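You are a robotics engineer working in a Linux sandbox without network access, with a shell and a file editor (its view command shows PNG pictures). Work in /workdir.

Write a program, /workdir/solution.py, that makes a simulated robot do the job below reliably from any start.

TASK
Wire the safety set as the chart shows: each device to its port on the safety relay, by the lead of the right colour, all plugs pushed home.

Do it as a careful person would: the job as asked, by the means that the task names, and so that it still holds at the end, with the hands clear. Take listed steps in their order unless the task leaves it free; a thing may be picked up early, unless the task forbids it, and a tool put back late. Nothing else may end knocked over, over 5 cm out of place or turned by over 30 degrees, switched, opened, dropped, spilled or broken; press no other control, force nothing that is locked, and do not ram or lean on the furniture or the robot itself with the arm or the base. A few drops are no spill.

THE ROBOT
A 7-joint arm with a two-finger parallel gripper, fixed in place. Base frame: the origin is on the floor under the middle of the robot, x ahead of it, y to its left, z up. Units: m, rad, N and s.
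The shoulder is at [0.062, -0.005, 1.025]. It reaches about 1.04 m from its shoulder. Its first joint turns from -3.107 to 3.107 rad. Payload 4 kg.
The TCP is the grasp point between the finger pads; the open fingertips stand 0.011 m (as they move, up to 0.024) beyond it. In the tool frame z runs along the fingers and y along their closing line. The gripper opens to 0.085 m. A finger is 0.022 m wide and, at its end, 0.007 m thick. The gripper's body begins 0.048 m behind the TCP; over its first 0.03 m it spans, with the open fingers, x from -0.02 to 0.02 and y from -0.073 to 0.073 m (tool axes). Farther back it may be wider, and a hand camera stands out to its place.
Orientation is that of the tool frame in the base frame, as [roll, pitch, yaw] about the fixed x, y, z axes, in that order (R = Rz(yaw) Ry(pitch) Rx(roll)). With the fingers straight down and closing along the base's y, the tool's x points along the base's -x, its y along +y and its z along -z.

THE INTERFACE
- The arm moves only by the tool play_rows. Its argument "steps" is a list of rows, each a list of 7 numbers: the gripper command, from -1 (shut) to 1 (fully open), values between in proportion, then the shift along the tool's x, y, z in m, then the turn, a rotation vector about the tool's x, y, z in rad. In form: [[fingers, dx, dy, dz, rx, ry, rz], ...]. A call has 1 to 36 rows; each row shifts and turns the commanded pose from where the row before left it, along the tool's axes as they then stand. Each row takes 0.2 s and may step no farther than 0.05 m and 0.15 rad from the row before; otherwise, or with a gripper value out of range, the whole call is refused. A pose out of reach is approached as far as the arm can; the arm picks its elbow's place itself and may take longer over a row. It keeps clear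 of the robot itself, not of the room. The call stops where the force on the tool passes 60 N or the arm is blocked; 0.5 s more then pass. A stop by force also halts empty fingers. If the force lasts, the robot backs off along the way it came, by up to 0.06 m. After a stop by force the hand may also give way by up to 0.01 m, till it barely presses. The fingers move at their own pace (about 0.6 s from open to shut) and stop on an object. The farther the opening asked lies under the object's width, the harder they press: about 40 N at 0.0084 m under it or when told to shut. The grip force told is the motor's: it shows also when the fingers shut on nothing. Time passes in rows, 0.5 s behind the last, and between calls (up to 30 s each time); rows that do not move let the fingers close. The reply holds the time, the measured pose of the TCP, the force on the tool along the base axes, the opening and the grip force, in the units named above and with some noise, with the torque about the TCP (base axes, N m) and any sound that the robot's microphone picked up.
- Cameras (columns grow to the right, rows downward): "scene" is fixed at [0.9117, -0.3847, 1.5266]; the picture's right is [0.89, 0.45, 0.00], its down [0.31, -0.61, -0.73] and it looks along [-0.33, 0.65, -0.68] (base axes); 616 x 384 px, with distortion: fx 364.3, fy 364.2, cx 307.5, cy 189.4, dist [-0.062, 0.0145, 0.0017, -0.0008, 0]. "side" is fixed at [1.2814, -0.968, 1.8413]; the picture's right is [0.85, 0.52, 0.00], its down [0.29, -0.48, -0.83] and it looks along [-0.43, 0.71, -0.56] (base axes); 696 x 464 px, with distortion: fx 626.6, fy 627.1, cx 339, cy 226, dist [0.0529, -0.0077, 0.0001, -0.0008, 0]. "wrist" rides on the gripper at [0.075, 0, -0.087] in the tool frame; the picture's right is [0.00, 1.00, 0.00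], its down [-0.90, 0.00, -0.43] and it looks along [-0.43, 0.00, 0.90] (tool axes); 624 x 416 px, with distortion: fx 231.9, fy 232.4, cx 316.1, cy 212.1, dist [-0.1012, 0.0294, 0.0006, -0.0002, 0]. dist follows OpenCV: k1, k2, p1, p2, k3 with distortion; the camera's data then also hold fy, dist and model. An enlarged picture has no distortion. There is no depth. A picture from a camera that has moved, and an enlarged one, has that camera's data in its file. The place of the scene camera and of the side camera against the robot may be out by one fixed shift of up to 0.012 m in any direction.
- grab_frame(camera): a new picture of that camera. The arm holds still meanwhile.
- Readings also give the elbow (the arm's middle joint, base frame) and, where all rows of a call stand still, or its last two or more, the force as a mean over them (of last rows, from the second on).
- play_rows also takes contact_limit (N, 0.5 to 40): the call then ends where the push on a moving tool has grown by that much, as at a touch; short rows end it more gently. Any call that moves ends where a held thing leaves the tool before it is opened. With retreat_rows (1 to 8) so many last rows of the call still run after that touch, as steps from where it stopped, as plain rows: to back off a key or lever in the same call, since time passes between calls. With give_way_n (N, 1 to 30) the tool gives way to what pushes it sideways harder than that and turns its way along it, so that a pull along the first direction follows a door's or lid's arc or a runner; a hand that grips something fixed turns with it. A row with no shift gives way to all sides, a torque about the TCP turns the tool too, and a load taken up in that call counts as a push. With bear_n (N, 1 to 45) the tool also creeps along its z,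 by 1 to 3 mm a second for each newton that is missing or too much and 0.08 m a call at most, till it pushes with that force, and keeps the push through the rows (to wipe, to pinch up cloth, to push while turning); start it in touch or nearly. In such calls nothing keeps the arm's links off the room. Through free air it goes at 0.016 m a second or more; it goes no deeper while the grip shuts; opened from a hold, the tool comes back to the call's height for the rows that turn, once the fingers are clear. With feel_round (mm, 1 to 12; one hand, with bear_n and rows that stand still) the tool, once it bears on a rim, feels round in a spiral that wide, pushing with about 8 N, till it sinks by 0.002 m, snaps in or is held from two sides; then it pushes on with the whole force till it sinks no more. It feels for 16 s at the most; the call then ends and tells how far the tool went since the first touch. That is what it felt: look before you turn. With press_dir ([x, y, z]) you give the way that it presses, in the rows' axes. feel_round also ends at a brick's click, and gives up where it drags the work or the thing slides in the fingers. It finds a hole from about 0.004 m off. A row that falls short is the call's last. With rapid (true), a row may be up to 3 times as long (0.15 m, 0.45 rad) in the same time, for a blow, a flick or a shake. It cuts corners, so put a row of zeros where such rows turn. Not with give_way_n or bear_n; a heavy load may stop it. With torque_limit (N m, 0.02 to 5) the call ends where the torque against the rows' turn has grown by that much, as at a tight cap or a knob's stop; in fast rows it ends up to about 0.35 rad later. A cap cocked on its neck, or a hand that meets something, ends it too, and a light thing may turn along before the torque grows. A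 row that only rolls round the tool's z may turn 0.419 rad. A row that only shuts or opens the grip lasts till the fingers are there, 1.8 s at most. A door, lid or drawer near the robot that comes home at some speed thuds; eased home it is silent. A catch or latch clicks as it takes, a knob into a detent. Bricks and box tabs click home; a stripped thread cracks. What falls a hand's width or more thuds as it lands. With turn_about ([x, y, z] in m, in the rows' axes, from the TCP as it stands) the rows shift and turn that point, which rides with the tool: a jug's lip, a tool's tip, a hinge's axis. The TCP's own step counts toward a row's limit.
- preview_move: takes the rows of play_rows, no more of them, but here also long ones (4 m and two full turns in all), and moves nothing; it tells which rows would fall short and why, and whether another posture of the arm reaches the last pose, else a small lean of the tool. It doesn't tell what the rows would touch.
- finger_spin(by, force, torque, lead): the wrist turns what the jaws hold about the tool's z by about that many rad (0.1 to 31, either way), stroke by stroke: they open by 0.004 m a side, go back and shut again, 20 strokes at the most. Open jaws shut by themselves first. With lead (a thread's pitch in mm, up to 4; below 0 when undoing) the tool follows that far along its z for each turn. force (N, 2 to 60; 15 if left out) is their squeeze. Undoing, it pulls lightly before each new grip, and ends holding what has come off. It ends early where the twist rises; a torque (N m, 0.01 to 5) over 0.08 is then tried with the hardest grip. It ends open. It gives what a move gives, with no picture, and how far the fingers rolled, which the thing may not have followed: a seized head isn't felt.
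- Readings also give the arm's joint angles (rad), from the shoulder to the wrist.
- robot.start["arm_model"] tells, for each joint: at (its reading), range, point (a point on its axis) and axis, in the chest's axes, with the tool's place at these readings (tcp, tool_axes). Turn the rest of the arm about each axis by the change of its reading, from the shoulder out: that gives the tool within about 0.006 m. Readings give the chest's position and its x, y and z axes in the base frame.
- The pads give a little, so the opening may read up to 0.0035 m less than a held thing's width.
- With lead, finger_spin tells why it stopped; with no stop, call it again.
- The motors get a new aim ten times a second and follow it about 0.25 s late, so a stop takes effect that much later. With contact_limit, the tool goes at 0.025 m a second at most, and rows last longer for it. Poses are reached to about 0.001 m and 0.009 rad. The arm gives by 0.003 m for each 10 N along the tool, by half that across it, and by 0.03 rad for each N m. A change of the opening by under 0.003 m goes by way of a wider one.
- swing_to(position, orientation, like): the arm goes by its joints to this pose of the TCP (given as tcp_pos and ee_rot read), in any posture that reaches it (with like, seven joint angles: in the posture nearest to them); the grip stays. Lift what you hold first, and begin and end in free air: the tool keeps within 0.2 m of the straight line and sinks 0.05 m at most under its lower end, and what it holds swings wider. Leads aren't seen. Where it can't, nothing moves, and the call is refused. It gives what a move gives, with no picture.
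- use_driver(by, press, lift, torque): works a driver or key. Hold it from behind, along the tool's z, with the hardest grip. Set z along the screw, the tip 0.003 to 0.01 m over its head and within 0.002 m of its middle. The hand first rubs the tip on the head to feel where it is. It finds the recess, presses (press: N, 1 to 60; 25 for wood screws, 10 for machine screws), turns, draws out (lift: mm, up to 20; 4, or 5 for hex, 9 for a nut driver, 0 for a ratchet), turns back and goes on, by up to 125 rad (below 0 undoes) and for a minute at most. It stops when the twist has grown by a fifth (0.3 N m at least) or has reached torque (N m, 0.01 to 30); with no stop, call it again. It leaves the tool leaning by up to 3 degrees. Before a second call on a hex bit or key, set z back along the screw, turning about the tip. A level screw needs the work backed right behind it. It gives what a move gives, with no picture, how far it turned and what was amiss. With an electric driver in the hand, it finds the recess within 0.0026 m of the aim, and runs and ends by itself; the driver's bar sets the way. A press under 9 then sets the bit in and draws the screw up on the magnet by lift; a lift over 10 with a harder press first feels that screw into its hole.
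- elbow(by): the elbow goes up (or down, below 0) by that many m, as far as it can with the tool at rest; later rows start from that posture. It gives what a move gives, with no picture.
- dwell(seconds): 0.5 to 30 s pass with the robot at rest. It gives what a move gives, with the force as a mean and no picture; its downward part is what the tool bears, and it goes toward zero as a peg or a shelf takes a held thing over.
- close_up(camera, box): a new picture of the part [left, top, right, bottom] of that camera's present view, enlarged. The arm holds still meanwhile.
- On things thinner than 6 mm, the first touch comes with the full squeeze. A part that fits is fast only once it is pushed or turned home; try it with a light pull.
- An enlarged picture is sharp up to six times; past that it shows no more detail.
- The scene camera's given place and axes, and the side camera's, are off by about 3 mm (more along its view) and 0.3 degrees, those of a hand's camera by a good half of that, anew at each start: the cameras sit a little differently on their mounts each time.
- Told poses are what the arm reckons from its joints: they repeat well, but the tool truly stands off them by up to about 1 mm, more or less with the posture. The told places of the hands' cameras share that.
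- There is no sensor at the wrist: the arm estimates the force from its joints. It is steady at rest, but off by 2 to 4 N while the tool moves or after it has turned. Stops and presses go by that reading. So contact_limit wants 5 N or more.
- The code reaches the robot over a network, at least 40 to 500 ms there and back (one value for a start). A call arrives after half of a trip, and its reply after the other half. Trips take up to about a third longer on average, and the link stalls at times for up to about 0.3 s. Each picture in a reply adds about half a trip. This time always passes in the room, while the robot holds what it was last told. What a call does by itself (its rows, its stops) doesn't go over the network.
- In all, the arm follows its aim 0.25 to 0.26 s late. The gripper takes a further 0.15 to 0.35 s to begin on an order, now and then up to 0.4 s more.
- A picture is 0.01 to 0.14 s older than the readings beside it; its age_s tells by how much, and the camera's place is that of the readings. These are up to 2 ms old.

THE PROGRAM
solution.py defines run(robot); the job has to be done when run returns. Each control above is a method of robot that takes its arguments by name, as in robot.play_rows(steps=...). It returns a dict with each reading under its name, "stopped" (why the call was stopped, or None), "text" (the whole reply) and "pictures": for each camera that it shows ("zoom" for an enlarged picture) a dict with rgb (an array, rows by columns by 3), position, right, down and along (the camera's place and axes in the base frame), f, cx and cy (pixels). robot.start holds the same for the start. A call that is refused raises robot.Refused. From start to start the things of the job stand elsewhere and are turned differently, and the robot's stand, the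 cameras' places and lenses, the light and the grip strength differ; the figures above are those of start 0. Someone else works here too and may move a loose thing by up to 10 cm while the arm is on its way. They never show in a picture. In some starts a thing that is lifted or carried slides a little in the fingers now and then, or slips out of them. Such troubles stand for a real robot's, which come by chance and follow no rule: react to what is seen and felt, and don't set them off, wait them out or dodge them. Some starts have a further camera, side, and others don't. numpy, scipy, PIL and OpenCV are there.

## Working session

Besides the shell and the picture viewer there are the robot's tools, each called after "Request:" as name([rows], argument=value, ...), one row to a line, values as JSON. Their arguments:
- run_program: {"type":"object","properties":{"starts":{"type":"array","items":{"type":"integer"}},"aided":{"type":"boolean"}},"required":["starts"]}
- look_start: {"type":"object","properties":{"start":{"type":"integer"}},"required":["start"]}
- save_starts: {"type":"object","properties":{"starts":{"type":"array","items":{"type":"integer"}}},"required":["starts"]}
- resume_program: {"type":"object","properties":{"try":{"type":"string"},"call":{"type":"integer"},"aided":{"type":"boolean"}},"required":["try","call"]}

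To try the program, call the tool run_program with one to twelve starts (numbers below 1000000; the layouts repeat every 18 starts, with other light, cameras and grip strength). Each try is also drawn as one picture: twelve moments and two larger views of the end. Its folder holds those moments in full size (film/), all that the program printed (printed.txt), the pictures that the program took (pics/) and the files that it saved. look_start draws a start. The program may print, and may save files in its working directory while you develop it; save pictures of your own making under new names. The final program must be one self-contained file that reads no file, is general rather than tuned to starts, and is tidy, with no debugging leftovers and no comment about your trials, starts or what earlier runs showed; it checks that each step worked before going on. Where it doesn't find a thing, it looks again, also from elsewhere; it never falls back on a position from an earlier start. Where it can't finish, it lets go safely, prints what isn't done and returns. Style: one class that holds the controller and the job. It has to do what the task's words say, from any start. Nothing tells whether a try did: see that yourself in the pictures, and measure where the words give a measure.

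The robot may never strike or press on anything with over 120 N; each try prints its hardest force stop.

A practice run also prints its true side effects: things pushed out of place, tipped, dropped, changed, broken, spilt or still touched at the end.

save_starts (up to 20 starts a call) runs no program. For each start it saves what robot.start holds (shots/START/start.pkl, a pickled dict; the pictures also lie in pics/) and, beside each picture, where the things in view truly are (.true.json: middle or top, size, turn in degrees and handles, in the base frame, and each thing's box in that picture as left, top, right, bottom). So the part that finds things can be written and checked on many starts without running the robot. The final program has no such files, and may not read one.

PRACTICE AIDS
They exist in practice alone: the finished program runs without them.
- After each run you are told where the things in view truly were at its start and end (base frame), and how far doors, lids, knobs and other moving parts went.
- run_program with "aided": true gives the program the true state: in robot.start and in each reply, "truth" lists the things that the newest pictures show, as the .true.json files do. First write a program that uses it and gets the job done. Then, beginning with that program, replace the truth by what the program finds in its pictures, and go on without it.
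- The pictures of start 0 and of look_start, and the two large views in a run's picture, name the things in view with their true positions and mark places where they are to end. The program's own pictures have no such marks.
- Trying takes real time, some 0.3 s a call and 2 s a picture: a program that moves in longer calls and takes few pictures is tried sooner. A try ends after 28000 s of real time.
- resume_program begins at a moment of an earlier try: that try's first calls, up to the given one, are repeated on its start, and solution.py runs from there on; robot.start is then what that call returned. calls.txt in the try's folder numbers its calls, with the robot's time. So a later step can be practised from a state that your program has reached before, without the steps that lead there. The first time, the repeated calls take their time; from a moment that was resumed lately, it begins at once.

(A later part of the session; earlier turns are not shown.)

```bash
cd /workdir; for s in 98 80 72 57; do echo == $s; W=300 ./L 26 $s | sed 's/ dev stop.*//' | grep -v "^ TOUCH"; done
```

```text
== 98
104 red: pick(0.07,0.27,4.6 t0.15 cable-0.192 lie-5.3) park([-0.155 -0.49 ] 1.18 -0.13)
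182 orange: pick(-0.08,-0.20,-1.5 c0.1) #40 first(-0.1 -0.21 1.0 0.0) h-0.8 push-0.2
265 orange: NOGRIP pull(-0.21) !!289  heard: pop first(-0.1 -0.21 1.0 0.45) h-0.2 push-0.5
344 orange: pick(-0.12,0.10,1.3 c-1.0) #63 second(0.0) h1.6 push-0.3
413 red: NOGRIP
465 red: NOGRIP
515 blue: pick(0.19,0.40,-0.1 t0.2 c1.0) #101 fit0.74 first(-0.1 -0.036 1.0 0.0) h-1.4 push-0.2
594 blue: pick(-0.08,0.17,0.9 cable0.064 c-1.0) ~2.8 ~14.7 h14.3 ~14.7 h0.3 second(0.142) h1. push-0.4
663 yellow: pick(0.11,-0.43,0.2 t0.3 cable0.059 c0.8) ~3.2 ~3.2 ~3.5 ~14.7 h7.4 ~14.7 h5.7 first(-0.1 0.036 1.0 0.0) h5.7 push2.3(no snap) push0.8(no snap) h5.3 push0.4
776 yellow: pick(-0.08,0.28,1.2 c-0.3) #136 second(0.212) h0.9 push-0.2
832 green: pick(0.14,-0.48,-0.1 t0.4 c-1.0) #146 first(-0.1 -0.072 -1.0 0.0) h-2.8 push-0.7
901 green: pick(-0.08,-0.34,-1.3 c0.2) #154 second(-0.278) h-0.8 push-0.8
953 red: NOGRIP
992 red: NOGRIP
1031 red: NOGRIP
1071 red: NOGRIP
1110 red: NOGRIP
1149 red: NOGRIP
1190 red: NOGRIP
1230 red: NOGRIP
1267 red: NOGRIP
1306 red: NOGRIP
1345 red: NOGRIP
1383 red: NOGRIP
1422 red: NOGRIP
1461 red: NOGRIP
1499 red: NOGRIP
1539 red: NOGRIP
1577 red: return self.play([(pose[:3], tool_axes(*pose[3:])) for pose in map(self.leaned, path[1:])], **option ~~~~~~~~~^^^^^^^^^^^^^^^^^^^^^^^^^^^^^^^^^^^^^^^^^^^^^^^^^^^^^^^^^^^^^^^^^^^^^^^^^^^^^^^^^^^^^^ File "solution.py", line 774, in play return all(self.send(rows[first:first + 36], **options)
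== 80
93 red: pick(0.11,0.27,4.6 t0.15 cable-0.192 lie-5.6) park([-0.155 -0.49 ] 1.18 -0.13)
165 orange: pick(-0.08,-0.20,-1.5 c0.1) #40 first(-0.1 -0.21 1.0 0.0) h-1. push-0.8
232 orange: pick(-0.13,0.10,1.3 c-1.0) #50 second(0.0) h1.2 push-1.0
288 red: pick(-0.18,-0.36,2.3 cable0.045 c1.0) ~7.2 ~14.8 h10.2 ~14.8 h0.6 first(-0.1 -0.142 1.0 0.0) h1.4 push-0.8
377 red: pick(-0.13,0.06,-3.0 c1.0) #72 second(0.072) h0.6 push-0.0
448 blue: pick(0.19,0.40,-0.1 t0.2 c1.0) #82 first(-0.1 -0.036 1.0 0.0) h-1.4 push-0.8
511 blue: pick(-0.06,0.17,0.9 cable0.069 c-0.9) ~2.9 ~14.8 h19.3 ~14.8 h-1.1 second(0.142) h-0.3 push-0.6
569 yellow: pick(0.11,-0.43,0.2 t0.3 cable0.064 c0.9) ~~ ~3.2 ~3.2 park([-0.08 0.44] -0.59 0.98) slide#105yellow:[0.0038,-0.0052]
658 yellow: pick(0.19,0.23,5.6 o38 cable0.089 c-1.0) ~8.6 ~14.8 h1.4 first(-0.1 0.036 1.0 1.0) h0.9 push-0.7
722 yellow: NOGRIP pull(0.036) !!743  heard: pop first(-0.1 0.212 -1.0 1.0) h-0.5 push-0.0
783 yellow: NOGRIP pull(0.212) !!805  heard: pop first(-0.1 0.036 1.0 1.45) h-0.4 push-0.4
845 green: pick(0.07,-0.47,6.2 t0.2 cable0.079 c-1.0) ~~ ~3.2 ~3.2 park([-0.08 0.44] -0.59 0.97)
926 green: pick(0.17,0.28,-0.9 c-1.0) #135 first(-0.1 -0.072 -1.0 0.0) h0.4 push-0.6
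983 green: NOGRIP pull(-0.072) !!1001  heard: pop first(-0.1 -0.072 -1.0 0.45) h-0.2 push-0.9
1034 green: pick(-0.07,-0.25,5.8 t0.4 cable0.144 c1.0) ~~ ~3.2 ~3.2 aside [-0.1268 -0.1816]
1108 yellow: pick(-0.20,0.33,2.1 c1.0) #150 second(0.212) h0.8 push-0.3
1158 green: pick(-0.10,-0.33,-0.9 c1.0) #156 second(-0.278) h-0.2 push-1.2 END 1227.2 [] {'red': (1), 'orange': (0), 'blue': (0), 'yellow': (3)
== 72
97 red: pick(0.04,0.29,4.6 t0.15 cable-0.192 lie-5.1) park([-0.11 0.32] 1.57 0.99) slide#31red:[-0.0014,0.0014]
147 red: pick(-0.06,0.46,1.5 o38 cable0.144 c1.0) ~~ ~3.2 ~3.6 park([-0.155 -0.16 ] 1.57 1.1) TOUCH
253 red: pick(-0.13,0.09,1.5 c1.0) #44 first(-0.14 -0.142 1.0 0.38) h1.3 push-0.3
337 red: pick(-0.13,0.08,1.0 c-1.0) #58 second(0.072) h0.4 push0.3
402 yellow: pick(-0.06,-0.36,-0.6 c1.0) #72 first(-0.1 0.036 1.0 0.0) h-0.3 push-0.3
473 yellow: pick(-0.14,0.23,1.1 cable0.069 c-1.0) ~3.2 ~14.8 h8.2 ~14.8 h0.3 second(0.212) h0.6 push-0.4
540 orange: pick(-0.08,0.16,1.5 cable0.059 c-0.6) ~3.2 ~14.8 h22.5 ~14.8 h2.2 first(-0.1 0.0 -1.0 0.0) h2.1 push-0.2
622 orange: pick(-0.14,-0.32,-1.5 c0.8) #110 second(-0.21) h-0.7 push-0.2
677 blue: pick(0.16,0.39,-0.1 t0.3 c1.0) #120 first(-0.12 -0.036 1.0 0.06) h-3.3 push1.2
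737 blue: pick(-0.14,0.13,1.1 cable0.129 c-1.0) ~~ ~2.8 ~2.8 aside [-0.1078 0.1017]
810 blue: pick(-0.12,0.15,1.9 c1.0) #134 second(0.142) h0.8 push-1.1
866 green: pick(-0.01,-0.49,0.1 t0.2 cable0.089 c-0.7) ~~ ~3.6 ~3.6 park([-0.08 0.44] -0.59 1.01)
945 green: pick(-0.12,0.47,2.4 c-0.8) #148 first(-0.1 -0.072 -1.0 0.0) h0.5 push-0.5
1001 green: pick(-0.12,-0.36,-1.5 c0.2) #154 second(-0.278) h-1.5 push0.1 END 1070.3 [] {'red': (2), 'yellow': (0), 'orange': (0), 'blue': (1)
== 57
105 red: pick(0.17,0.34,0.2 t0.3 c-1.0) #30 fit0.74 first(-0.11 0.072 -1.0 0.34) h-0.3 push-0.0
191 red: NOGRIP pull(0.072) !!212  heard: pop first(-0.11 0.072 -1.0 0.79) h0.2 push-0.2
270 red: pick(-0.10,-0.15,5.1 cable0.059 c0.8) ~15.1 h16.9 ~14.8 h0.3 second(-0.142) h1.5 push-0.7
348 orange: pick(-0.06,0.14,1.6 c0.0) #73 first(-0.14 -0.21 1.0 0.14) h1.1 push-0.6
428 orange: pick(-0.15,0.10,1.4 c-1.0) #85 second(0.0) h0.1 push-0.5
489 blue: pick(0.06,0.43,0.3 t0.2 c1.0) #97 fit0.73 first(-0.1 -0.036 1.0 0.0) h-1.2 push-0.1
559 blue: pick(-0.06,0.16,0.9 cable0.119 c-0.9) ~3.6 ~3.1 ~2.9 ~15.1 h18.7 ~14.8 h-1. second(0.142) h-1.1 push-0.2
633 yellow: pick(0.01,-0.40,-0.1 c1.0) #119 first(-0.1 0.036 1.0 0.0) h0.9 push-0.8
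694 yellow: pick(-0.08,0.19,0.6 t0.2 cable0.109 c-1.0) ~2.9 ~3.6 ~7.3 ~14.8 h9.4 ~14.8 h-0.8 second(0.212) h-1. push-0.3
759 green: pick(0.08,-0.51,0.1 t0.4 cable0.059 c-1.0) ~~ ~3.1 ~2.9 park([-0.08 0.44] -0.59 1.04) slide#140green:[0.003,0.0017]
840 green: pick(0.16,0.32,-0.0 o38 t0.3 cable0.05 c-0.4) ~3.1 ~14.8 h15.3 ~14.8 h3.8 first(-0.1 -0.072 -1.0 0.0) h4.4 push-1.7
905 green: NOGRIP pull(-0.072) !!923  heard: pop first(-0.1 -0.072 -1.0 0.45) h-1.6 push-0.3
958 green: NOGRIP pull(-0.072) !!979  heard: pop first(-0.1 -0.072 -1.0 0.9) h-0.1 push-1.0
1014 green: NOGRIP pull(-0.072) !!1033  heard: pop first(-0.1 -0.072 -1.0 1.35) h-0.3 push-0.8
1069 green: pick(-0.17,-0.31,4.0 cable0.069 c-1.0) ~3.1 ~3.1 ~14.8 held#165 [ 25.5 -0.5 -0.1 -126.8 -369.5] 0.75 ~15.6 h1.1 second(-0.278) h2.6 push-0.9(no snap) push-1.6(no snap) doubt 168 green -0.278 3.3 OUT#169 green -0.278 3.3
1150 green: NOGRIP pull(-0.278) second(-0.278) h-1. push-1.9 END 1212.5 [] {'red': (1), 'orange': (0), 'blue': (0), 'yellow': (0)
```

```bash
cd /workdir; for s in 54 69 87 105 55 56; do echo == $s; W=230 ./L 26 $s | grep -v "^ TOUCH" | grep "cable\|NOGRIP\|no snap\|doubt\|OUT\|slide\|not there\|!!\|missed\|SHALLOW"; done
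```

```text
== 54
88 red: pick(0.04,0.29,4.5 t0.15 cable-0.192 lie-5.0) park([-0.11 0.32] 1.57 0.99)
479 yellow: pick(-0.06,0.21,0.6 cable0.084 c-1.0) ~3.2 ~7.3 ~14.7 h12.8 ~14.5 h-0.5 second(0.212) h-0.2 push-0.3
636 green: pick(0.02,-0.47,0.4 t0.4 cable0.064 c-1.0) ~~ ~3.2 ~3.2 park([-0.08 0.44] -0.59 1.02)
== 69
312 red: pick(-0.10,0.04,0.9 cable0.059 c-1.0) ~9.2 ~14.9 h9.1 ~14.9 h1.6 second(0.072) h1.2 push-0.5
438 blue: pick(-0.06,0.16,0.8 cable0.064 c-0.9) ~2.4 ~14.9 h17.6 ~14.9 h-0. second(0.142) h-0.2 push-1.2
497 yellow: NOGRIP
508 yellow: NOGRIP
518 yellow: NOGRIP
593 green: pick(-0.09,-0.23,5.8 cable0.144 c1.0) ~~ ~6.8 ~14.9 h18.8 ~14.9 h6.6 second(-0.278) h7.2 push-1.6
666 yellow: NOGRIP
676 yellow: NOGRIP
687 yellow: NOGRIP
698 yellow: NOGRIP
709 yellow: pick(0.09,-0.37,0.6 o26 t0.45 cable-0.192 lie0.7) park([-0.14 -0.52] 1.18 0.38)
762 yellow: pick(-0.12,-0.39,0.6 c-1.0) not there 147 [-0.111 -0.3867 0.0078 0.5984 0. ]
== 87
266 red: pick(-0.16,-0.04,0.4 cable0.149 c-1.0) ~~ ~2.9 ~15.7 h21.2 ~14.8 h7.5 ~14.8 h7. second(0.072) h7.6 push-0.8
406 blue: pick(-0.10,0.11,0.5 cable0.089 c-1.0) ~2.9 ~2.9 ~15.1 h19.4 ~14.8 h6. second(0.142) h6.1 push-0.2
460 yellow: NOGRIP
469 yellow: NOGRIP
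477 yellow: pick(0.09,-0.37,-2.7 t-0.3 cable-0.192 lie4.0) park([-0.14 0.41] -1.18 0.35)
== 105
272 red: NOGRIP pull(-0.142) !!289  heard: pop first(-0.1 -0.142 1.0 0.45) h-0.4 push-0.7
332 red: pick(-0.09,0.02,0.6 o26 cable0.084 c-1.0) ~2.5 ~7.2 ~14.8 h19.7 ~14.8 h0.3 second(0.072) h0.7 push-0.8
445 blue: pick(-0.07,0.15,0.8 cable0.064 c-0.8) ~2.5 ~14.8 h17.6 ~14.8 h-0.3 second(0.142) h-0.2 push-0.7
496 yellow: NOGRIP
504 yellow: NOGRIP
511 yellow: pick(0.07,-0.34,0.8 t0.8 cable-0.192 lie-0.1) missed 0.0
596 green: pick(-0.09,-0.23,5.8 cable0.149 c1.0) ~~ ~2.5 ~14.8 h19.4 ~14.8 h16.2 ~14.8 h5.4 second(-0.278) h5.9 push-1.6
673 yellow: pick(0.16,-0.14,3.9 t-0.15 cable-0.075 lie-5.2) park([-0.08 0.23] 1.18 1.01) slide#135yellow:[-0.0018,0.0041]
725 yellow: pick(-0.01,0.45,0.9 o38 cable0.055 c0.2) ~~ ~2.2 ~36.0 missed 0.036
== 55
431 blue: pick(-0.08,0.16,0.9 cable0.059 c-0.8) ~7.6 ~14.9 h4.8 second(0.142) h5.8 push-1.3
652 green: pick(-0.10,-0.22,5.6 cable0.119 c1.0) ~~ ~7.9 ~15.1 h21.6 ~14.9 h1.8 second(-0.278) h1.7 push-1.0 END 740.1 [] {'orange': (0), 'red': (0), 'blue': (0), 'yellow': (0),
== 56
292 red: NOGRIP pull(-0.142) !!312  heard: pop first(-0.1 -0.142 1.0 0.45) h0.3 push-0.7
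357 red: pick(-0.10,0.02,0.6 cable0.099 c-1.0) ~~ ~12.5 ~14.9 h1. second(0.072) h0.6 push-0.6
475 blue: NOGRIP pull(-0.036) !!496  heard: pop first(-0.1 -0.036 1.0 0.45) h0.3 push-0.4
532 blue: pick(-0.09,0.09,0.4 cable0.069 c-1.0) ~2.4 ~14.9 h22.5 ~14.4 h-0.8 second(0.142) h-0.6 push-0.8
641 yellow: pick(-0.10,0.18,0.6 cable0.099 c-1.0) ~3.1 ~3.1 ~2.9 ~14.9 h21.8 ~14.9 h-0.4 second(0.212) h-0.6 push-0.2
700 green: pick(0.03,-0.45,5.7 cable0.08 c-0.5) ~~ ~2.9 ~2.9 park([-0.08 0.41] -0.39 0.94)
```

```bash
cd /workdir; for s in 98 80 72 54 69 87 105; do echo == $s; grep -A14 "^park" runs/026_start$s/log.txt | grep "^park\|^watch\|^T " | cut -c1-140 | head -4; done; grep "^T " runs/026_start98/log.txt | head -6 | grep -o "^T [0-9]* [0-9.]*\| r[-0-9.,]*" | tr '\n' ' '
```

```text
== 98
park 134.7 red [-0.155 -0.49 ] 1.18 -0.13
T 29 153.0 y0.14,-0.35 y0.17,-0.40 b0.19,0.46 b0.19,0.40 r-0.15,-0.37 r-0.25,-0.42 o-0.08,0.19 o-0.08,-0.20 g0.12,-0.48 g0.12,-0.53
watch 31 166.2 [0.12 0.43] ['blue'] 
watch 33 173.0 [-0.08 -0.01] ['orange'] 
== 80
park 122.1 red [-0.155 -0.49 ] 1.18 -0.13
T 29 140.1 y0.14,-0.35 y0.17,-0.39 b0.19,0.46 b0.19,0.40 r-0.13,-0.40 r-0.23,-0.36 o-0.08,0.19 o-0.08,-0.20 g0.12,-0.48 g0.12,-0.53
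watch 31 150.7 [0.12 0.43] ['blue'] 
watch 33 156.9 [-0.08 -0.01] ['orange'] 
== 72
park 125.4 red [-0.11  0.32] 1.57 0.99
T 29 142.9 y-0.02,-0.31 y-0.05,-0.36 b0.17,0.44 b0.16,0.39 r-0.15,0.50 r-0.05,0.54 o-0.10,0.24 o-0.05,-0.15 g0.08,-0.44 g0.11,-0.49
watch 31 149.3 [0.09 0.42] ['red', 'blue'] {'red': array([-0.0014,  0.0014])}
park 208.1 red [-0.155 -0.16 ] 1.57 1.1
== 54
park 114.2 red [-0.11  0.32] 1.57 0.99
T 31 131.0 y-0.02,-0.31 y-0.05,-0.36 b0.16,0.44 b0.16,0.39 r-0.23,0.44 r-0.13,0.51 o-0.10,0.24 o-0.05,-0.15 g0.09,-0.44 g0.11,-0.49
watch 33 137.7 [0.09 0.42] ['blue'] 
watch 35 141.5 [-0.11  0.42] ['red', 'blue'] 
== 69
park 738.2 yellow [-0.14 -0.52] 1.18 0.38
T 142 756.6 y-0.07,-0.39 y-0.12,-0.39 b-0.02,0.14 b-0.02,-0.04 r-0.02,0.07 r-0.02,-0.14 o-0.02,-0.21 o-0.02,-0.00 g-0.02,-0.07 g-0.02,-0.28
watch 144 764.5 [-0.1  -0.43] ['yellow'] 
watch 146 768.9 [-0.06 -0.42] ['yellow'] 
== 87
park 502.7 yellow [-0.14  0.41] -1.18 0.35
T 100 526.5 y-0.06,0.22 y-0.17,0.27 b-0.02,0.14 b-0.02,-0.04 r-0.02,0.07 r-0.02,-0.14 o-0.02,0.00 o-0.02,-0.21 g0.01,-0.47 g-0.01,-0.52
watch 102 535.7 [-0.06 -0.48] ['green'] 
watch 104 543.0 [-0.1   0.32] ['yellow'] 
== 105
park 699.9 yellow [-0.08  0.23] 1.18 1.01
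T 133 719.7 y-0.13,0.31 y0.06,0.43 b-0.02,0.14 b-0.02,-0.04 r-0.02,0.07 r-0.02,-0.14 o-0.02,-0.21 o-0.02,-0.00 g-0.02,-0.07 g-0.02,-0.28
watch 135 726.8 [-0.02  0.38] ['yellow'] {'yellow': array([-0.0018,  0.0041])}
T 19 86.7  r0.16,0.23  r0.19,0.19 T 29 153.0  r-0.15,-0.37  r-0.25,-0.42 T 43 241.7  r-0.22,-0.38  r-0.24,-0.40 T 54 324.7  r-0.22,-0.38  r-0.24,-0.40 T 66 392.3  r-0.22,-0.38  r-0.24,-0.40 T 81 451.3  r-0.22,-0.38  r-0.24,-0.40 
```

```bash
cd /workdir; ls; wc -l src/*; cat build.sh
```

```text
L
__pycache__
base.py
build.sh
chk.py
dev.py
dv.py
e1.py
e_7.py
e_8.py
ed.py
ik.py
jl.py
land.py
land2.py
lg.py
lg2.py
mkexp.py
mont.py
pics
runs
shots
solution.py
src
start0
t1.py
t10.py
t11.py
t12.py
t13.py
t14.py
t15.py
t16.py
t17.py
t18.py
t19.py
t2.py
t20.py
t21.py
t22.py
t23.py
t24.py
t25.py
t26.py
t3.py
t4.py
t5.py
t6.py
t7.py
t8.py
t9.py
v.py
v2.py
   85 src/00_head.py
    8 src/05_dev.py
   95 src/10_geom.py
   58 src/20_rack.py
   84 src/30_chart.py
  304 src/40_leads.py
  215 src/60_class.py
   93 src/62_find.py
  225 src/64_grip.py
  257 src/66_wire.py
   33 src/90_dev.py
   26 src/95_job.py
 1483 total
#!/bin/bash
# dev build; "final" strips the DEV lines
cd /workdir
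if [ "$1" = final ]; then cat $(ls src/*.py | grep -v _dev) | grep -v '# DEV' > solution.py; else cat src/*.py > solution.py; fi
python3 -m py_compile solution.py
```

```bash
cd /workdir; cat src/00_head.py src/05_dev.py src/10_geom.py src/60_class.py
```

```text
"""Wires the safety set as its chart shows.

The program finds the rack of devices, reads the chart, and then takes the leads one by one:
it grips a plug, lays the lead out in front of the rack, pushes the plug into its relay port,
and does the same with the other plug at the device.

Most places are in the rack's frame: the origin is on the table under the relay's middle port,
x points into the rack, y along it to the left and z up. Lengths are in metres.
"""
from collections import Counter, namedtuple
from itertools import product

import cv2
import numpy as np
from scipy import ndimage
from scipy.optimize import least_squares, linear_sum_assignment, minimize
from scipy.spatial.transform import Rotation

# The rack: sockets along its face, and its parts as boxes (x0, x1, y0, y1, top).
PORT_Y = (0.072, 0.036, 0.0, -0.036, -0.072)
DEVICE_Y = (0.212, 0.142, -0.142, -0.210, -0.278)
SOCKET_Z = 0.038
RELAY_LENGTH, RELAY_DEPTH, RACK_TOP = 0.200, 0.094, 0.058
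RACK_BOXES = ((0.0, 0.094, -0.100, 0.100, 0.060), (0.0, 0.084, -0.308, 0.242, 0.060),
              (-0.006, 0.100, -0.316, 0.250, 0.004),
              (0.050, 0.080, 0.126, 0.158, 0.182), (0.050, 0.080, 0.196, 0.228, 0.182),
              (0.046, 0.080, -0.164, -0.120, 0.092), (0.040, 0.080, -0.230, -0.190, 0.122),
              (0.035, 0.084, -0.303, -0.253, 0.097))
BENCH = (-0.24, 0.39, -0.655, 0.585)
USUAL_BENCH_HEIGHT = 0.75
LANDING_X, LEAD_LENGTH, LAID_LENGTH, LEAD_DROP, ARCH_DEPTH = -0.10, 0.384, 0.32, 0.40, 0.16
LAYING_PATH = ((0.0, 0.98), (0.10, 0.95), (0.25, 0.90), (0.42, 0.82), (0.75, 0.62), (0.92, 0.42))
SEARCH_SPOTS = ((0.0, 0.40), (0.0, -0.44), (-0.12, 0.0), (0.17, 0.22), (0.14, -0.26), (0.12, 0.0))

# The chart: a leaning board with a row for each device (name, coloured bar, port number).
CHART_LEAN, CHART_WIDTH, CHART_HEIGHT = np.radians(60), 0.42, 0.305
CHART_ROWS = (0.207, 0.163, 0.118, 0.074, 0.030)
CHART_NAME, CHART_BAR, CHART_NUMBER = (-0.205, -0.036), (-0.030, 0.118), (0.128, 0.179)

# A plug, measured forwards from the middle of its coloured body, and its cable.
PLUG_RADIUS, NUT_RADIUS, PIN_RADIUS, CABLE_RADIUS = 0.0075, 0.0080, 0.0039, 0.0021
PLUG_Z, BOOT_RADII = 0.0078, (0.0043, 0.00345)
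BOOT_END, BODY_END, NUT_END, PIN_END = -0.0245, 0.0135, 0.0226, 0.0336

# The arm, and the hand as boxes in the tool frame (x0, x1, half width, whether it widens with the opening, z0, z1).
UPPER_ARM, FOREARM, TOOL_LENGTH = 0.4208, 0.3144, 0.3095
WRIST_REACH = (0.262, 0.726)
WRIST_BEND, UPPER_ARM_RISE, ELBOW_SWING = 1.93, 1.41, 0.75
ROLL_RANGE = 2.6
FINGERTIP, PAD_HALF_WIDTH, FINGER_THICKNESS = 0.024, 0.011, 0.007
HAND_BOXES = ((-0.011, 0.011, 0.007, True, -0.013, 0.024), (-0.007, 0.007, 0.0135, True, -0.020, 0.0175),
              (-0.014, 0.014, 0.029, True, -0.040, -0.017), (-0.019, 0.019, 0.056, False, -0.050, -0.022),
              (-0.020, 0.020, 0.068, False, -0.100, -0.050), (-0.052, 0.040, 0.038, False, -0.130, -0.075),
              (0.040, 0.097, 0.046, False, -0.130, -0.084), (-0.048, 0.076, 0.048, False, -0.200, -0.130),
              (-0.048, 0.048, 0.048, False, -0.340, -0.200))

# Finger openings, the gaps read on nothing and on a plug's body, and heights of the TCP.
FULL_OPENING, CATCHING_OPENING, PLUG_OPENING, CABLE_OPENING, SOCKET_OPENING = 0.085, 0.038, 0.028, 0.022, 0.022
EMPTY_GAP, PLUG_GAPS = 0.0012, (0.0125, 0.018)
HOLD_DEPTH, LOW_Z, SAFE_Z, HANG_Z = 0.017, 0.095, 0.31, 0.45
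PLUG_TILTS, LEAST_PLUG_OPENING = (0.0, 0.1, 0.2, 0.3, 0.4), 0.020
CABLE_TILTS = (0.0, 0.15, -0.15, 0.3, -0.3, 0.45, -0.45, 0.6, -0.6, 0.8, -0.8, -1.0)
SWING_ROWS, STROKE, LONGEST_TAIL = 6, 0.025, 0.15

# How far a plug may seem to stand out when it is home, and how far when it stays in its socket without having clicked.
HOME_OUT, LODGED_OUT = 0.0021, 0.0065

# Seconds from a look over the bench, and from a close look, till the fingers have shut.
REACH_TIME, GRIP_TIME = 9.0, 4.5
MOST_STEPS = 40

HUES = {"red": (340, 10), "orange": (10, 34), "yellow": (34, 70), "green": (95, 175), "blue": (195, 250)}
UP = np.array([0.0, 0.0, 1.0])

# A grip on a plug or a stretch of cable, with the fingers swung along it (tilt) and across it (roll).
# The fingertips stay above the bench by floor. The nearest plug is tail away along the cable, counted below zero
# where the grip only serves to carry the lead. The lead curls back on the left (1) or right (-1), and most of it
# lies at the angle lie from the part's heading. Once taken, the grip holds the part at a depth beyond the TCP.
Grip = namedtuple("Grip", "part opening tilt roll floor tail curl lie", defaults=(0.0, 0.0, 0.0, 0.0, 0.0, np.pi))
Hold = namedtuple("Hold", "depth tilt tail lie", defaults=(HOLD_DEPTH, 0.0, 0.0, np.pi))

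# A place on a cable, with the length along it to a plug, the direction towards that, and how far it bends on the way.
Step = namedtuple("Step", "length place yaw bend")


def self_log(*a):
    np.set_printoptions(precision=4, suppress=True, linewidth=250)
    with open('log.txt', 'a') as f: print(*a, file=f)


DEV_LIMIT = 1600


# ---------------------------------------------------------------- geometry

def turn_z(angle):
    return cv2.Rodrigues(angle * UP)[0]


def heading(yaw, pitch=0.0):
    """Unit vector with the given compass angle and rise."""
    return np.array([np.cos(yaw) * np.cos(pitch), np.sin(yaw) * np.cos(pitch), np.sin(pitch)])


def tool_axes(yaw, swing_x=0.0, swing_y=0.0):
    """Fingers down and hand camera looking towards yaw; then the fingertips swung along x and y by those angles."""
    return cv2.Rodrigues(np.array([swing_y, -swing_x, 0.0]))[0] @ turn_z(yaw) @ np.diag([-1.0, 1.0, -1.0])


def wrap(angle):
    return (angle + np.pi) % (2 * np.pi) - np.pi


def box_corners(box):
    x0, x1, y0, y1, top = box
    return np.array([[x, y, z] for x in (x0, x1) for y in (y0, y1) for z in (0.0, top)])


def project(view, points):
    """Pixel places of points; NaN for those behind the camera or far outside its field."""
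    q = (np.asarray(points) - view["eye"]) @ view["axes"].T
    depth = np.where(q[..., 2] > 1e-3, q[..., 2], np.nan)
    x, y = q[..., 0] / depth, q[..., 1] / depth
    if "dist" in view:
        k1, k2, p1, p2, k3 = view["dist"]
        r2 = np.where(x * x + y * y < 4.0, x * x + y * y, np.nan)
        k = 1 + r2 * (k1 + r2 * (k2 + r2 * k3))
        x, y = x * k + 2 * p1 * x * y + p2 * (r2 + 2 * x * x), y * k + p1 * (r2 + 2 * y * y) + 2 * p2 * x * y
    return np.stack([view["cx"] + view["f"] * x, view["cy"] + view.get("fy", view["f"]) * y], -1)


def rays(view, pixels):
    """Unit lines of sight through pixels."""
    pixels = np.asarray(pixels, float)
    xy = (pixels - [view["cx"], view["cy"]]) / [view["f"], view.get("fy", view["f"])]
    if "dist" in view:
        xy = cv2.undistortPoints(xy.reshape(-1, 1, 2), np.eye(3), np.array(view["dist"], float)).reshape(xy.shape)
    lines = xy @ view["axes"][:2] + view["axes"][2]
    return lines / np.linalg.norm(lines, axis=-1, keepdims=True)


def on_plane(view, pixels, point, normal=UP):
    lines = rays(view, pixels)
    return view["eye"] + lines * ((np.asarray(point) - view["eye"]) @ normal / (lines @ normal))[..., None]


def sample(view, points, image=None):
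    """The picture (or an image of its size) as it falls on a grid of points; zero outside it."""
    pixels = np.nan_to_num(project(view, points), nan=-9.0).astype(np.float32)
    return cv2.remap(view["rgb"] if image is None else image, pixels[..., 0], pixels[..., 1], cv2.INTER_LINEAR)


def grid(origin, down, right, rows, columns):
    """Points origin + i * down + j * right."""
    i, j = np.mgrid[:rows, :columns]
    return np.asarray(origin) + i[..., None] * np.asarray(down) + j[..., None] * np.asarray(right)


def disc(radius):
    return cv2.getStructuringElement(cv2.MORPH_ELLIPSE, (2 * int(radius) + 1,) * 2)


# ---------------------------------------------------------------- colours

def white_balance(rgb):
    """Channel gains that make the greyish part of a picture grey."""
    pixels = rgb.reshape(-1, 3)[::7].astype(np.float32)
    pixels = pixels[pixels.sum(1) > np.percentile(pixels.sum(1), 40)]
    shares = pixels / pixels.mean(1, keepdims=True)
    greyish = np.ptp(shares, axis=1) < 0.3
    return 1 / np.median(shares[greyish] if greyish.sum() > 100 else shares, axis=0)


def colour_mask(rgb, colour, saturation=0.4):
    hue, sat, value = cv2.split(cv2.cvtColor(rgb, cv2.COLOR_RGB2HSV))
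    low, high = HUES[colour]
    return (((hue - low) % 360 < (high - low) % 360) & (sat > saturation) & (value * sat > 0.05)).astype(np.uint8)


def tint(rgb, colour):
    """How strongly each pixel shows the colour."""
    hue, saturation, value = cv2.split(cv2.cvtColor(rgb, cv2.COLOR_RGB2HSV))
    low, high = HUES[colour]
    half = (high - low) % 360 / 2
    off_hue = np.abs((hue - low - half + 180) % 360 - 180)
    return saturation * value * np.clip((half + 6 - off_hue) / 6, 0, 1)


class Wiring:
    """The robot's controller and the wiring job."""

    def __init__(self, robot):
        self.robot = robot
        self.start = self.reading = robot.start
        self.origin, self.axes = np.zeros(3), np.eye(3)
        self.opening = FULL_OPENING
        self.gains = {name: white_balance(p["rgb"]) for name, p in robot.start["pictures"].items()}
        self.lens = robot.start["pictures"]["wrist"]
        position, axes = self.tool()
        self.mount = (axes.T @ (self.lens["position"] - position),
                      np.array([self.lens[k] for k in ("right", "down", "along")]) @ axes)
        self.mount_error = np.zeros(3)
        self.face_views = {}
        self.chart = None
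        self.sockets = {}
        self.seated, self.popped = {}, False
        self.maps, self.in_sight, self.speeds = {}, {}, {}
        self.hold = Hold()
        self.last_pick = np.zeros(2)
        self.bad_grips = []
        self.curls, self.landings, self.setbacks = Counter(), Counter(), Counter()

    # ------------------------------------------------------------ frames and pictures

    def tool(self):
        """The tool's place and axes as last read."""
        axes = Rotation.from_euler("xyz", self.reading["ee_rot"]).as_matrix()
        return (self.reading["tcp_pos"] - self.origin) @ self.axes, self.axes.T @ axes

    def shoulder(self):
        start = self.start
        return (np.add(start["chest position"], [*start["arm_model"]["point"][0][:2], 0]) - self.origin) @ self.axes

    def distance(self, place):
        """How far out from the shoulder a place is."""
        return np.linalg.norm(np.asarray(place)[:2] - self.shoulder()[:2])

    def shift_frame(self, shift, turn=0.0):
        """Moves the working frame's origin to shift and turns the frame about the vertical."""
        self.origin, self.axes = self.origin + self.axes @ shift, self.axes @ turn_z(turn)

    def view(self, picture, camera):
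        """A picture with balanced colours and its camera's place in the working frame."""
        view = {k: picture[k] for k in ("f", "fy", "cx", "cy", "dist") if k in picture}
        view["rgb"] = np.asarray(picture["rgb"], np.float32) * (self.gains[camera] / 255).astype(np.float32)
        view["eye"] = (picture["position"] - self.origin) @ self.axes
        view["axes"] = np.array([picture[k] for k in ("right", "down", "along")]) @ self.axes
        if camera == "wrist":
            view["tool_axes"] = self.tool()[1]
            view["eye"] += view["tool_axes"] @ self.mount_error
            view["tool"], view["opening"] = self.tool(), self.reading["finger_gap"]  # DEV
        self.dump(view)  # DEV
        return view

    def look(self, camera="wrist"):
        return self.view(self.robot.grab_frame(camera=camera)["pictures"][camera], camera)

    def look_closely(self, points):
        """An enlarged hand-camera picture that holds the points."""
        position, axes = self.tool()
        now = dict(self.lens, eye=position + axes @ (self.mount[0] + self.mount_error), axes=self.mount[1] @ axes.T)
        size = np.array(self.lens["rgb"].shape[1::-1])
        pixels = np.clip(np.nan_to_num(project(now, points)), 0, size)
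        low, high = pixels.min(0), pixels.max(0)
        span = size * np.clip(((high - low) / size).max(), 1 / 6, 0.95)
        corner = np.clip((low + high - span) / 2, 0, size - span)
        box = [int(v) for v in (*corner, *(corner + span))]
        return self.view(self.robot.close_up(camera="wrist", box=box)["pictures"]["zoom"], "wrist")

    # ------------------------------------------------------------ motion

    def bearing(self, position):
        offset = np.asarray(position)[:2] - self.shoulder()[:2]
        return np.arctan2(offset[1], offset[0])

    def middle_yaw(self, position):
        """The hand's yaw at which the last joint is about mid-range."""
        return self.bearing(position) + 0.1 + (0.8 - self.distance(position)) * (2.4 - 3.6 * position[2])

    def pose(self, position, yaw, tilt=0.0):
        """A tool pose (x, y, z, yaw, swing along x and y), its yaw counted within the last joint's range."""
        middle = self.middle_yaw(position)
        return np.array([*position, middle + wrap(yaw - middle), *tilt * heading(yaw)[:2]])

    def present_pose(self):
        position, axes = self.tool()
        swing = axes[:2, 2] / np.sinc(np.arccos(np.clip(-axes[2, 2], -1, 1)) / np.pi)
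        upright = tool_axes(0, *swing).T @ axes
        return self.pose(position, np.arctan2(upright[0, 1], upright[1, 1])) + [0, 0, 0, 0, *swing]

    def reaches(self, pose, roll=ROLL_RANGE + 0.15):
        """Whether the arm can take a pose with the elbow in its place and the upper arm well off the vertical."""
        axes = tool_axes(*pose[3:])
        span = pose[:3] - TOOL_LENGTH * axes[:, 2] - self.shoulder()
        length, bearing = np.linalg.norm(span), np.arctan2(span[1], span[0])
        if not WRIST_REACH[0] < length < WRIST_REACH[1]:
            return False
        rise = np.arcsin(span[2] / length)
        corner = np.arccos((UPPER_ARM ** 2 + length ** 2 - FOREARM ** 2) / (2 * UPPER_ARM * length))
        aside = np.cos(ELBOW_SWING) * heading(bearing, rise + np.pi / 2) + np.sin(ELBOW_SWING) * heading(bearing - np.pi / 2)
        x, y, z = (span - UPPER_ARM * (np.cos(corner) * span / length + np.sin(corner) * aside)) @ axes / FOREARM
        return rise + corner < UPPER_ARM_RISE and z > np.cos(WRIST_BEND) and abs(np.arctan2(y, -x)) <= roll

    def leaned(self, pose):
        """The pose, with the hand turned and the fingertips swung out or in as little as it takes to reach it.

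        A high pose is also kept far enough out for that.
        """
        outwards, pose = heading(self.bearing(pose)), pose.copy()
        pose[:3] += max(0.0, np.interp(pose[2], (0.25, 0.31, 0.35, 0.45), (0.15, 0.25, 0.31, 0.39)) - self.distance(pose)) * outwards
        pose[3] = np.clip(pose[3], *self.middle_yaw(pose) + np.array([-ROLL_RANGE, ROLL_RANGE]))
        options = (pose + [0, 0, 0, 0, *side * lean * outwards[:2]] for lean in np.arange(0, 1.2, 0.02) for side in (1, -1))
        return next((option for option in options if self.reaches(option, np.pi)), pose)

    def send(self, rows, **options):
        """Plays rows that begin with an opening in place of the gripper command; returns whether all were done."""
        steps = [[float(np.clip(2 * opening / FULL_OPENING - 1, -1, 1)), *map(float, move)] for opening, *move in rows]
        self.reading = self.robot.play_rows(steps=steps, **options)
        self.trace(self.__dict__.pop('aim_at', None))  # DEV
        self.popped |= self.hears("pop")
        return not self.reading["stopped"] and "out of reach" not in self.reading["text"]

    def hears(self, sound):
        return any("heard" in line and sound in line for line in self.reading["text"].splitlines())

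    def play(self, poses, still=1, **options):
        """Runs through (position, axes) poses in rows of lawful length; returns whether the last one was reached."""
        rows, (position, axes) = [], self.tool()
        for next_position, next_axes in poses:
            shift, turn = next_position - position, Rotation.from_matrix(axes.T @ next_axes).as_rotvec()
            count = int(max(np.linalg.norm(shift) / 0.048, np.linalg.norm(turn) / 0.145)) + 1
            for _ in range(count):
                rows.append([self.opening, *shift @ axes / count, *turn / count])
                axes = axes @ Rotation.from_rotvec(turn / count).as_matrix()
            position = next_position
        rows += [[self.opening, 0, 0, 0, 0, 0, 0]] * still
        self.aim_at = position  # DEV
        return all(self.send(rows[first:first + 36], **options) for first in range(0, len(rows), 36))

    def go(self, *targets, step=0.04, gently=False, **options):
        """Moves through poses in straight lines, leaning the tool where the arm needs that.

        Gently, the path is averaged over one swing of a hanging lead, which then stays calm.
        """
        path = self.present_pose()[None]
        for target in map(self.leaned, targets):
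            change = target - path[-1]
            count = int(max(np.linalg.norm(change[:3]), 0.3 * np.linalg.norm(change[3:])) / step) + 1
            path = np.vstack([path, np.linspace(path[-1], target, count + 1)[1:]])
        if gently:
            path = np.pad(path, ((SWING_ROWS - 1,), (0,)), "edge")
            path = np.lib.stride_tricks.sliding_window_view(path, SWING_ROWS, 0).mean(2)
        return self.play([(pose[:3], tool_axes(*pose[3:])) for pose in map(self.leaned, path[1:])], **options)

    def slide(self, shift, **options):
        return self.go(self.present_pose() + [*shift, 0, 0, 0], **options)

    def elbow_swing(self):
        """By what angle the elbow is swung to the right round the arm's line, and how high over that line it can get."""
        position, axes = self.tool()
        wrist = position - TOOL_LENGTH * axes[:, 2]
        right = heading(self.bearing(wrist) - np.pi / 2)
        up = np.cross(right, wrist - self.shoulder()) / np.linalg.norm(wrist - self.shoulder())
        elbow = (self.reading["elbow"] - self.origin) @ self.axes - self.shoulder()
        return np.arctan2(elbow @ right, elbow @ up), np.hypot(elbow @ right, elbow @ up) * up[2]

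    def set_elbow(self):
        """Brings the elbow back to its place once it has drifted, unless it has crossed over."""
        swing, highest = self.elbow_swing()
        if swing > 0.05 and abs(swing - ELBOW_SWING) > 0.3:
            self.reading = self.robot.elbow(by=float(highest * (np.cos(ELBOW_SWING) - np.cos(swing))))
            self.trace()  # DEV
            self.log('  elbow', round(swing, 2), round(self.elbow_swing()[0], 2))  # DEV

    def rise(self):
        """Goes up to the safe height, and takes the working posture anew if the elbow or the wrist has crossed over."""
        if self.tool()[0][2] < SAFE_Z - 0.01:
            self.slide([0, 0, SAFE_Z - self.tool()[0][2]], still=0)
        if self.tool()[0][2] > SAFE_Z - 0.05 and (self.elbow_swing()[0] < 0.05 or self.reading["joint angles"][5] > 0):
            self.log('  FLIP', self.reading["t"])  # DEV
            self.flip_wrist(self.bearing(self.tool()[0]))

    def travel(self, target):
        """Takes the empty hand up to the safe height, across to above the target, and down to it."""
        self.rise()
        arrived = self.tool()[0][2] > SAFE_Z - 0.05 and self.go(target + [0, 0, max(0.0, SAFE_Z - target[2]), 0, 0, 0])
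        self.set_elbow()
        return arrived and (target[2] >= SAFE_Z or self.go(target))

    def set_fingers(self, opening):
        self.opening = opening
        self.play([], still=4)

    def arm_pose(self, joints):
        """The tool's place and axes in the base frame at the given joint angles."""
        model = self.start["arm_model"]
        rotation, shift = np.eye(3), np.array(self.start["chest position"])
        for point, axis, change in zip(np.array(model["point"]), np.array(model["axis"]), np.subtract(joints, model["at"])):
            turn = Rotation.from_rotvec(axis * change).as_matrix()
            rotation, shift = rotation @ turn, shift + rotation @ (point - turn @ point)
        return rotation @ model["tcp"] + shift, rotation @ np.array(model["tool_axes"]).T

    def flip_wrist(self, bearing):
        """Turns the wrist over, so that the last joint is mid-range when the camera is on the robot's side."""
        for wrist in ([0.55, 0.25, 2.6], [0.55 - np.pi, -0.25, 2.6 - np.pi]):
            joints = [bearing - 0.6, 0.1, -0.7, 1.85, *wrist]
            position, axes = self.arm_pose(joints)
            self.reading = self.robot.swing_to(position=position.tolist(), like=joints,
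                                               orientation=Rotation.from_matrix(axes).as_euler("xyz").tolist())
            self.trace()  # DEV
        position = self.tool()[0]
        self.play([(position, tool_axes(*self.pose(position, self.bearing(position), 0.8)[3:]))])
```

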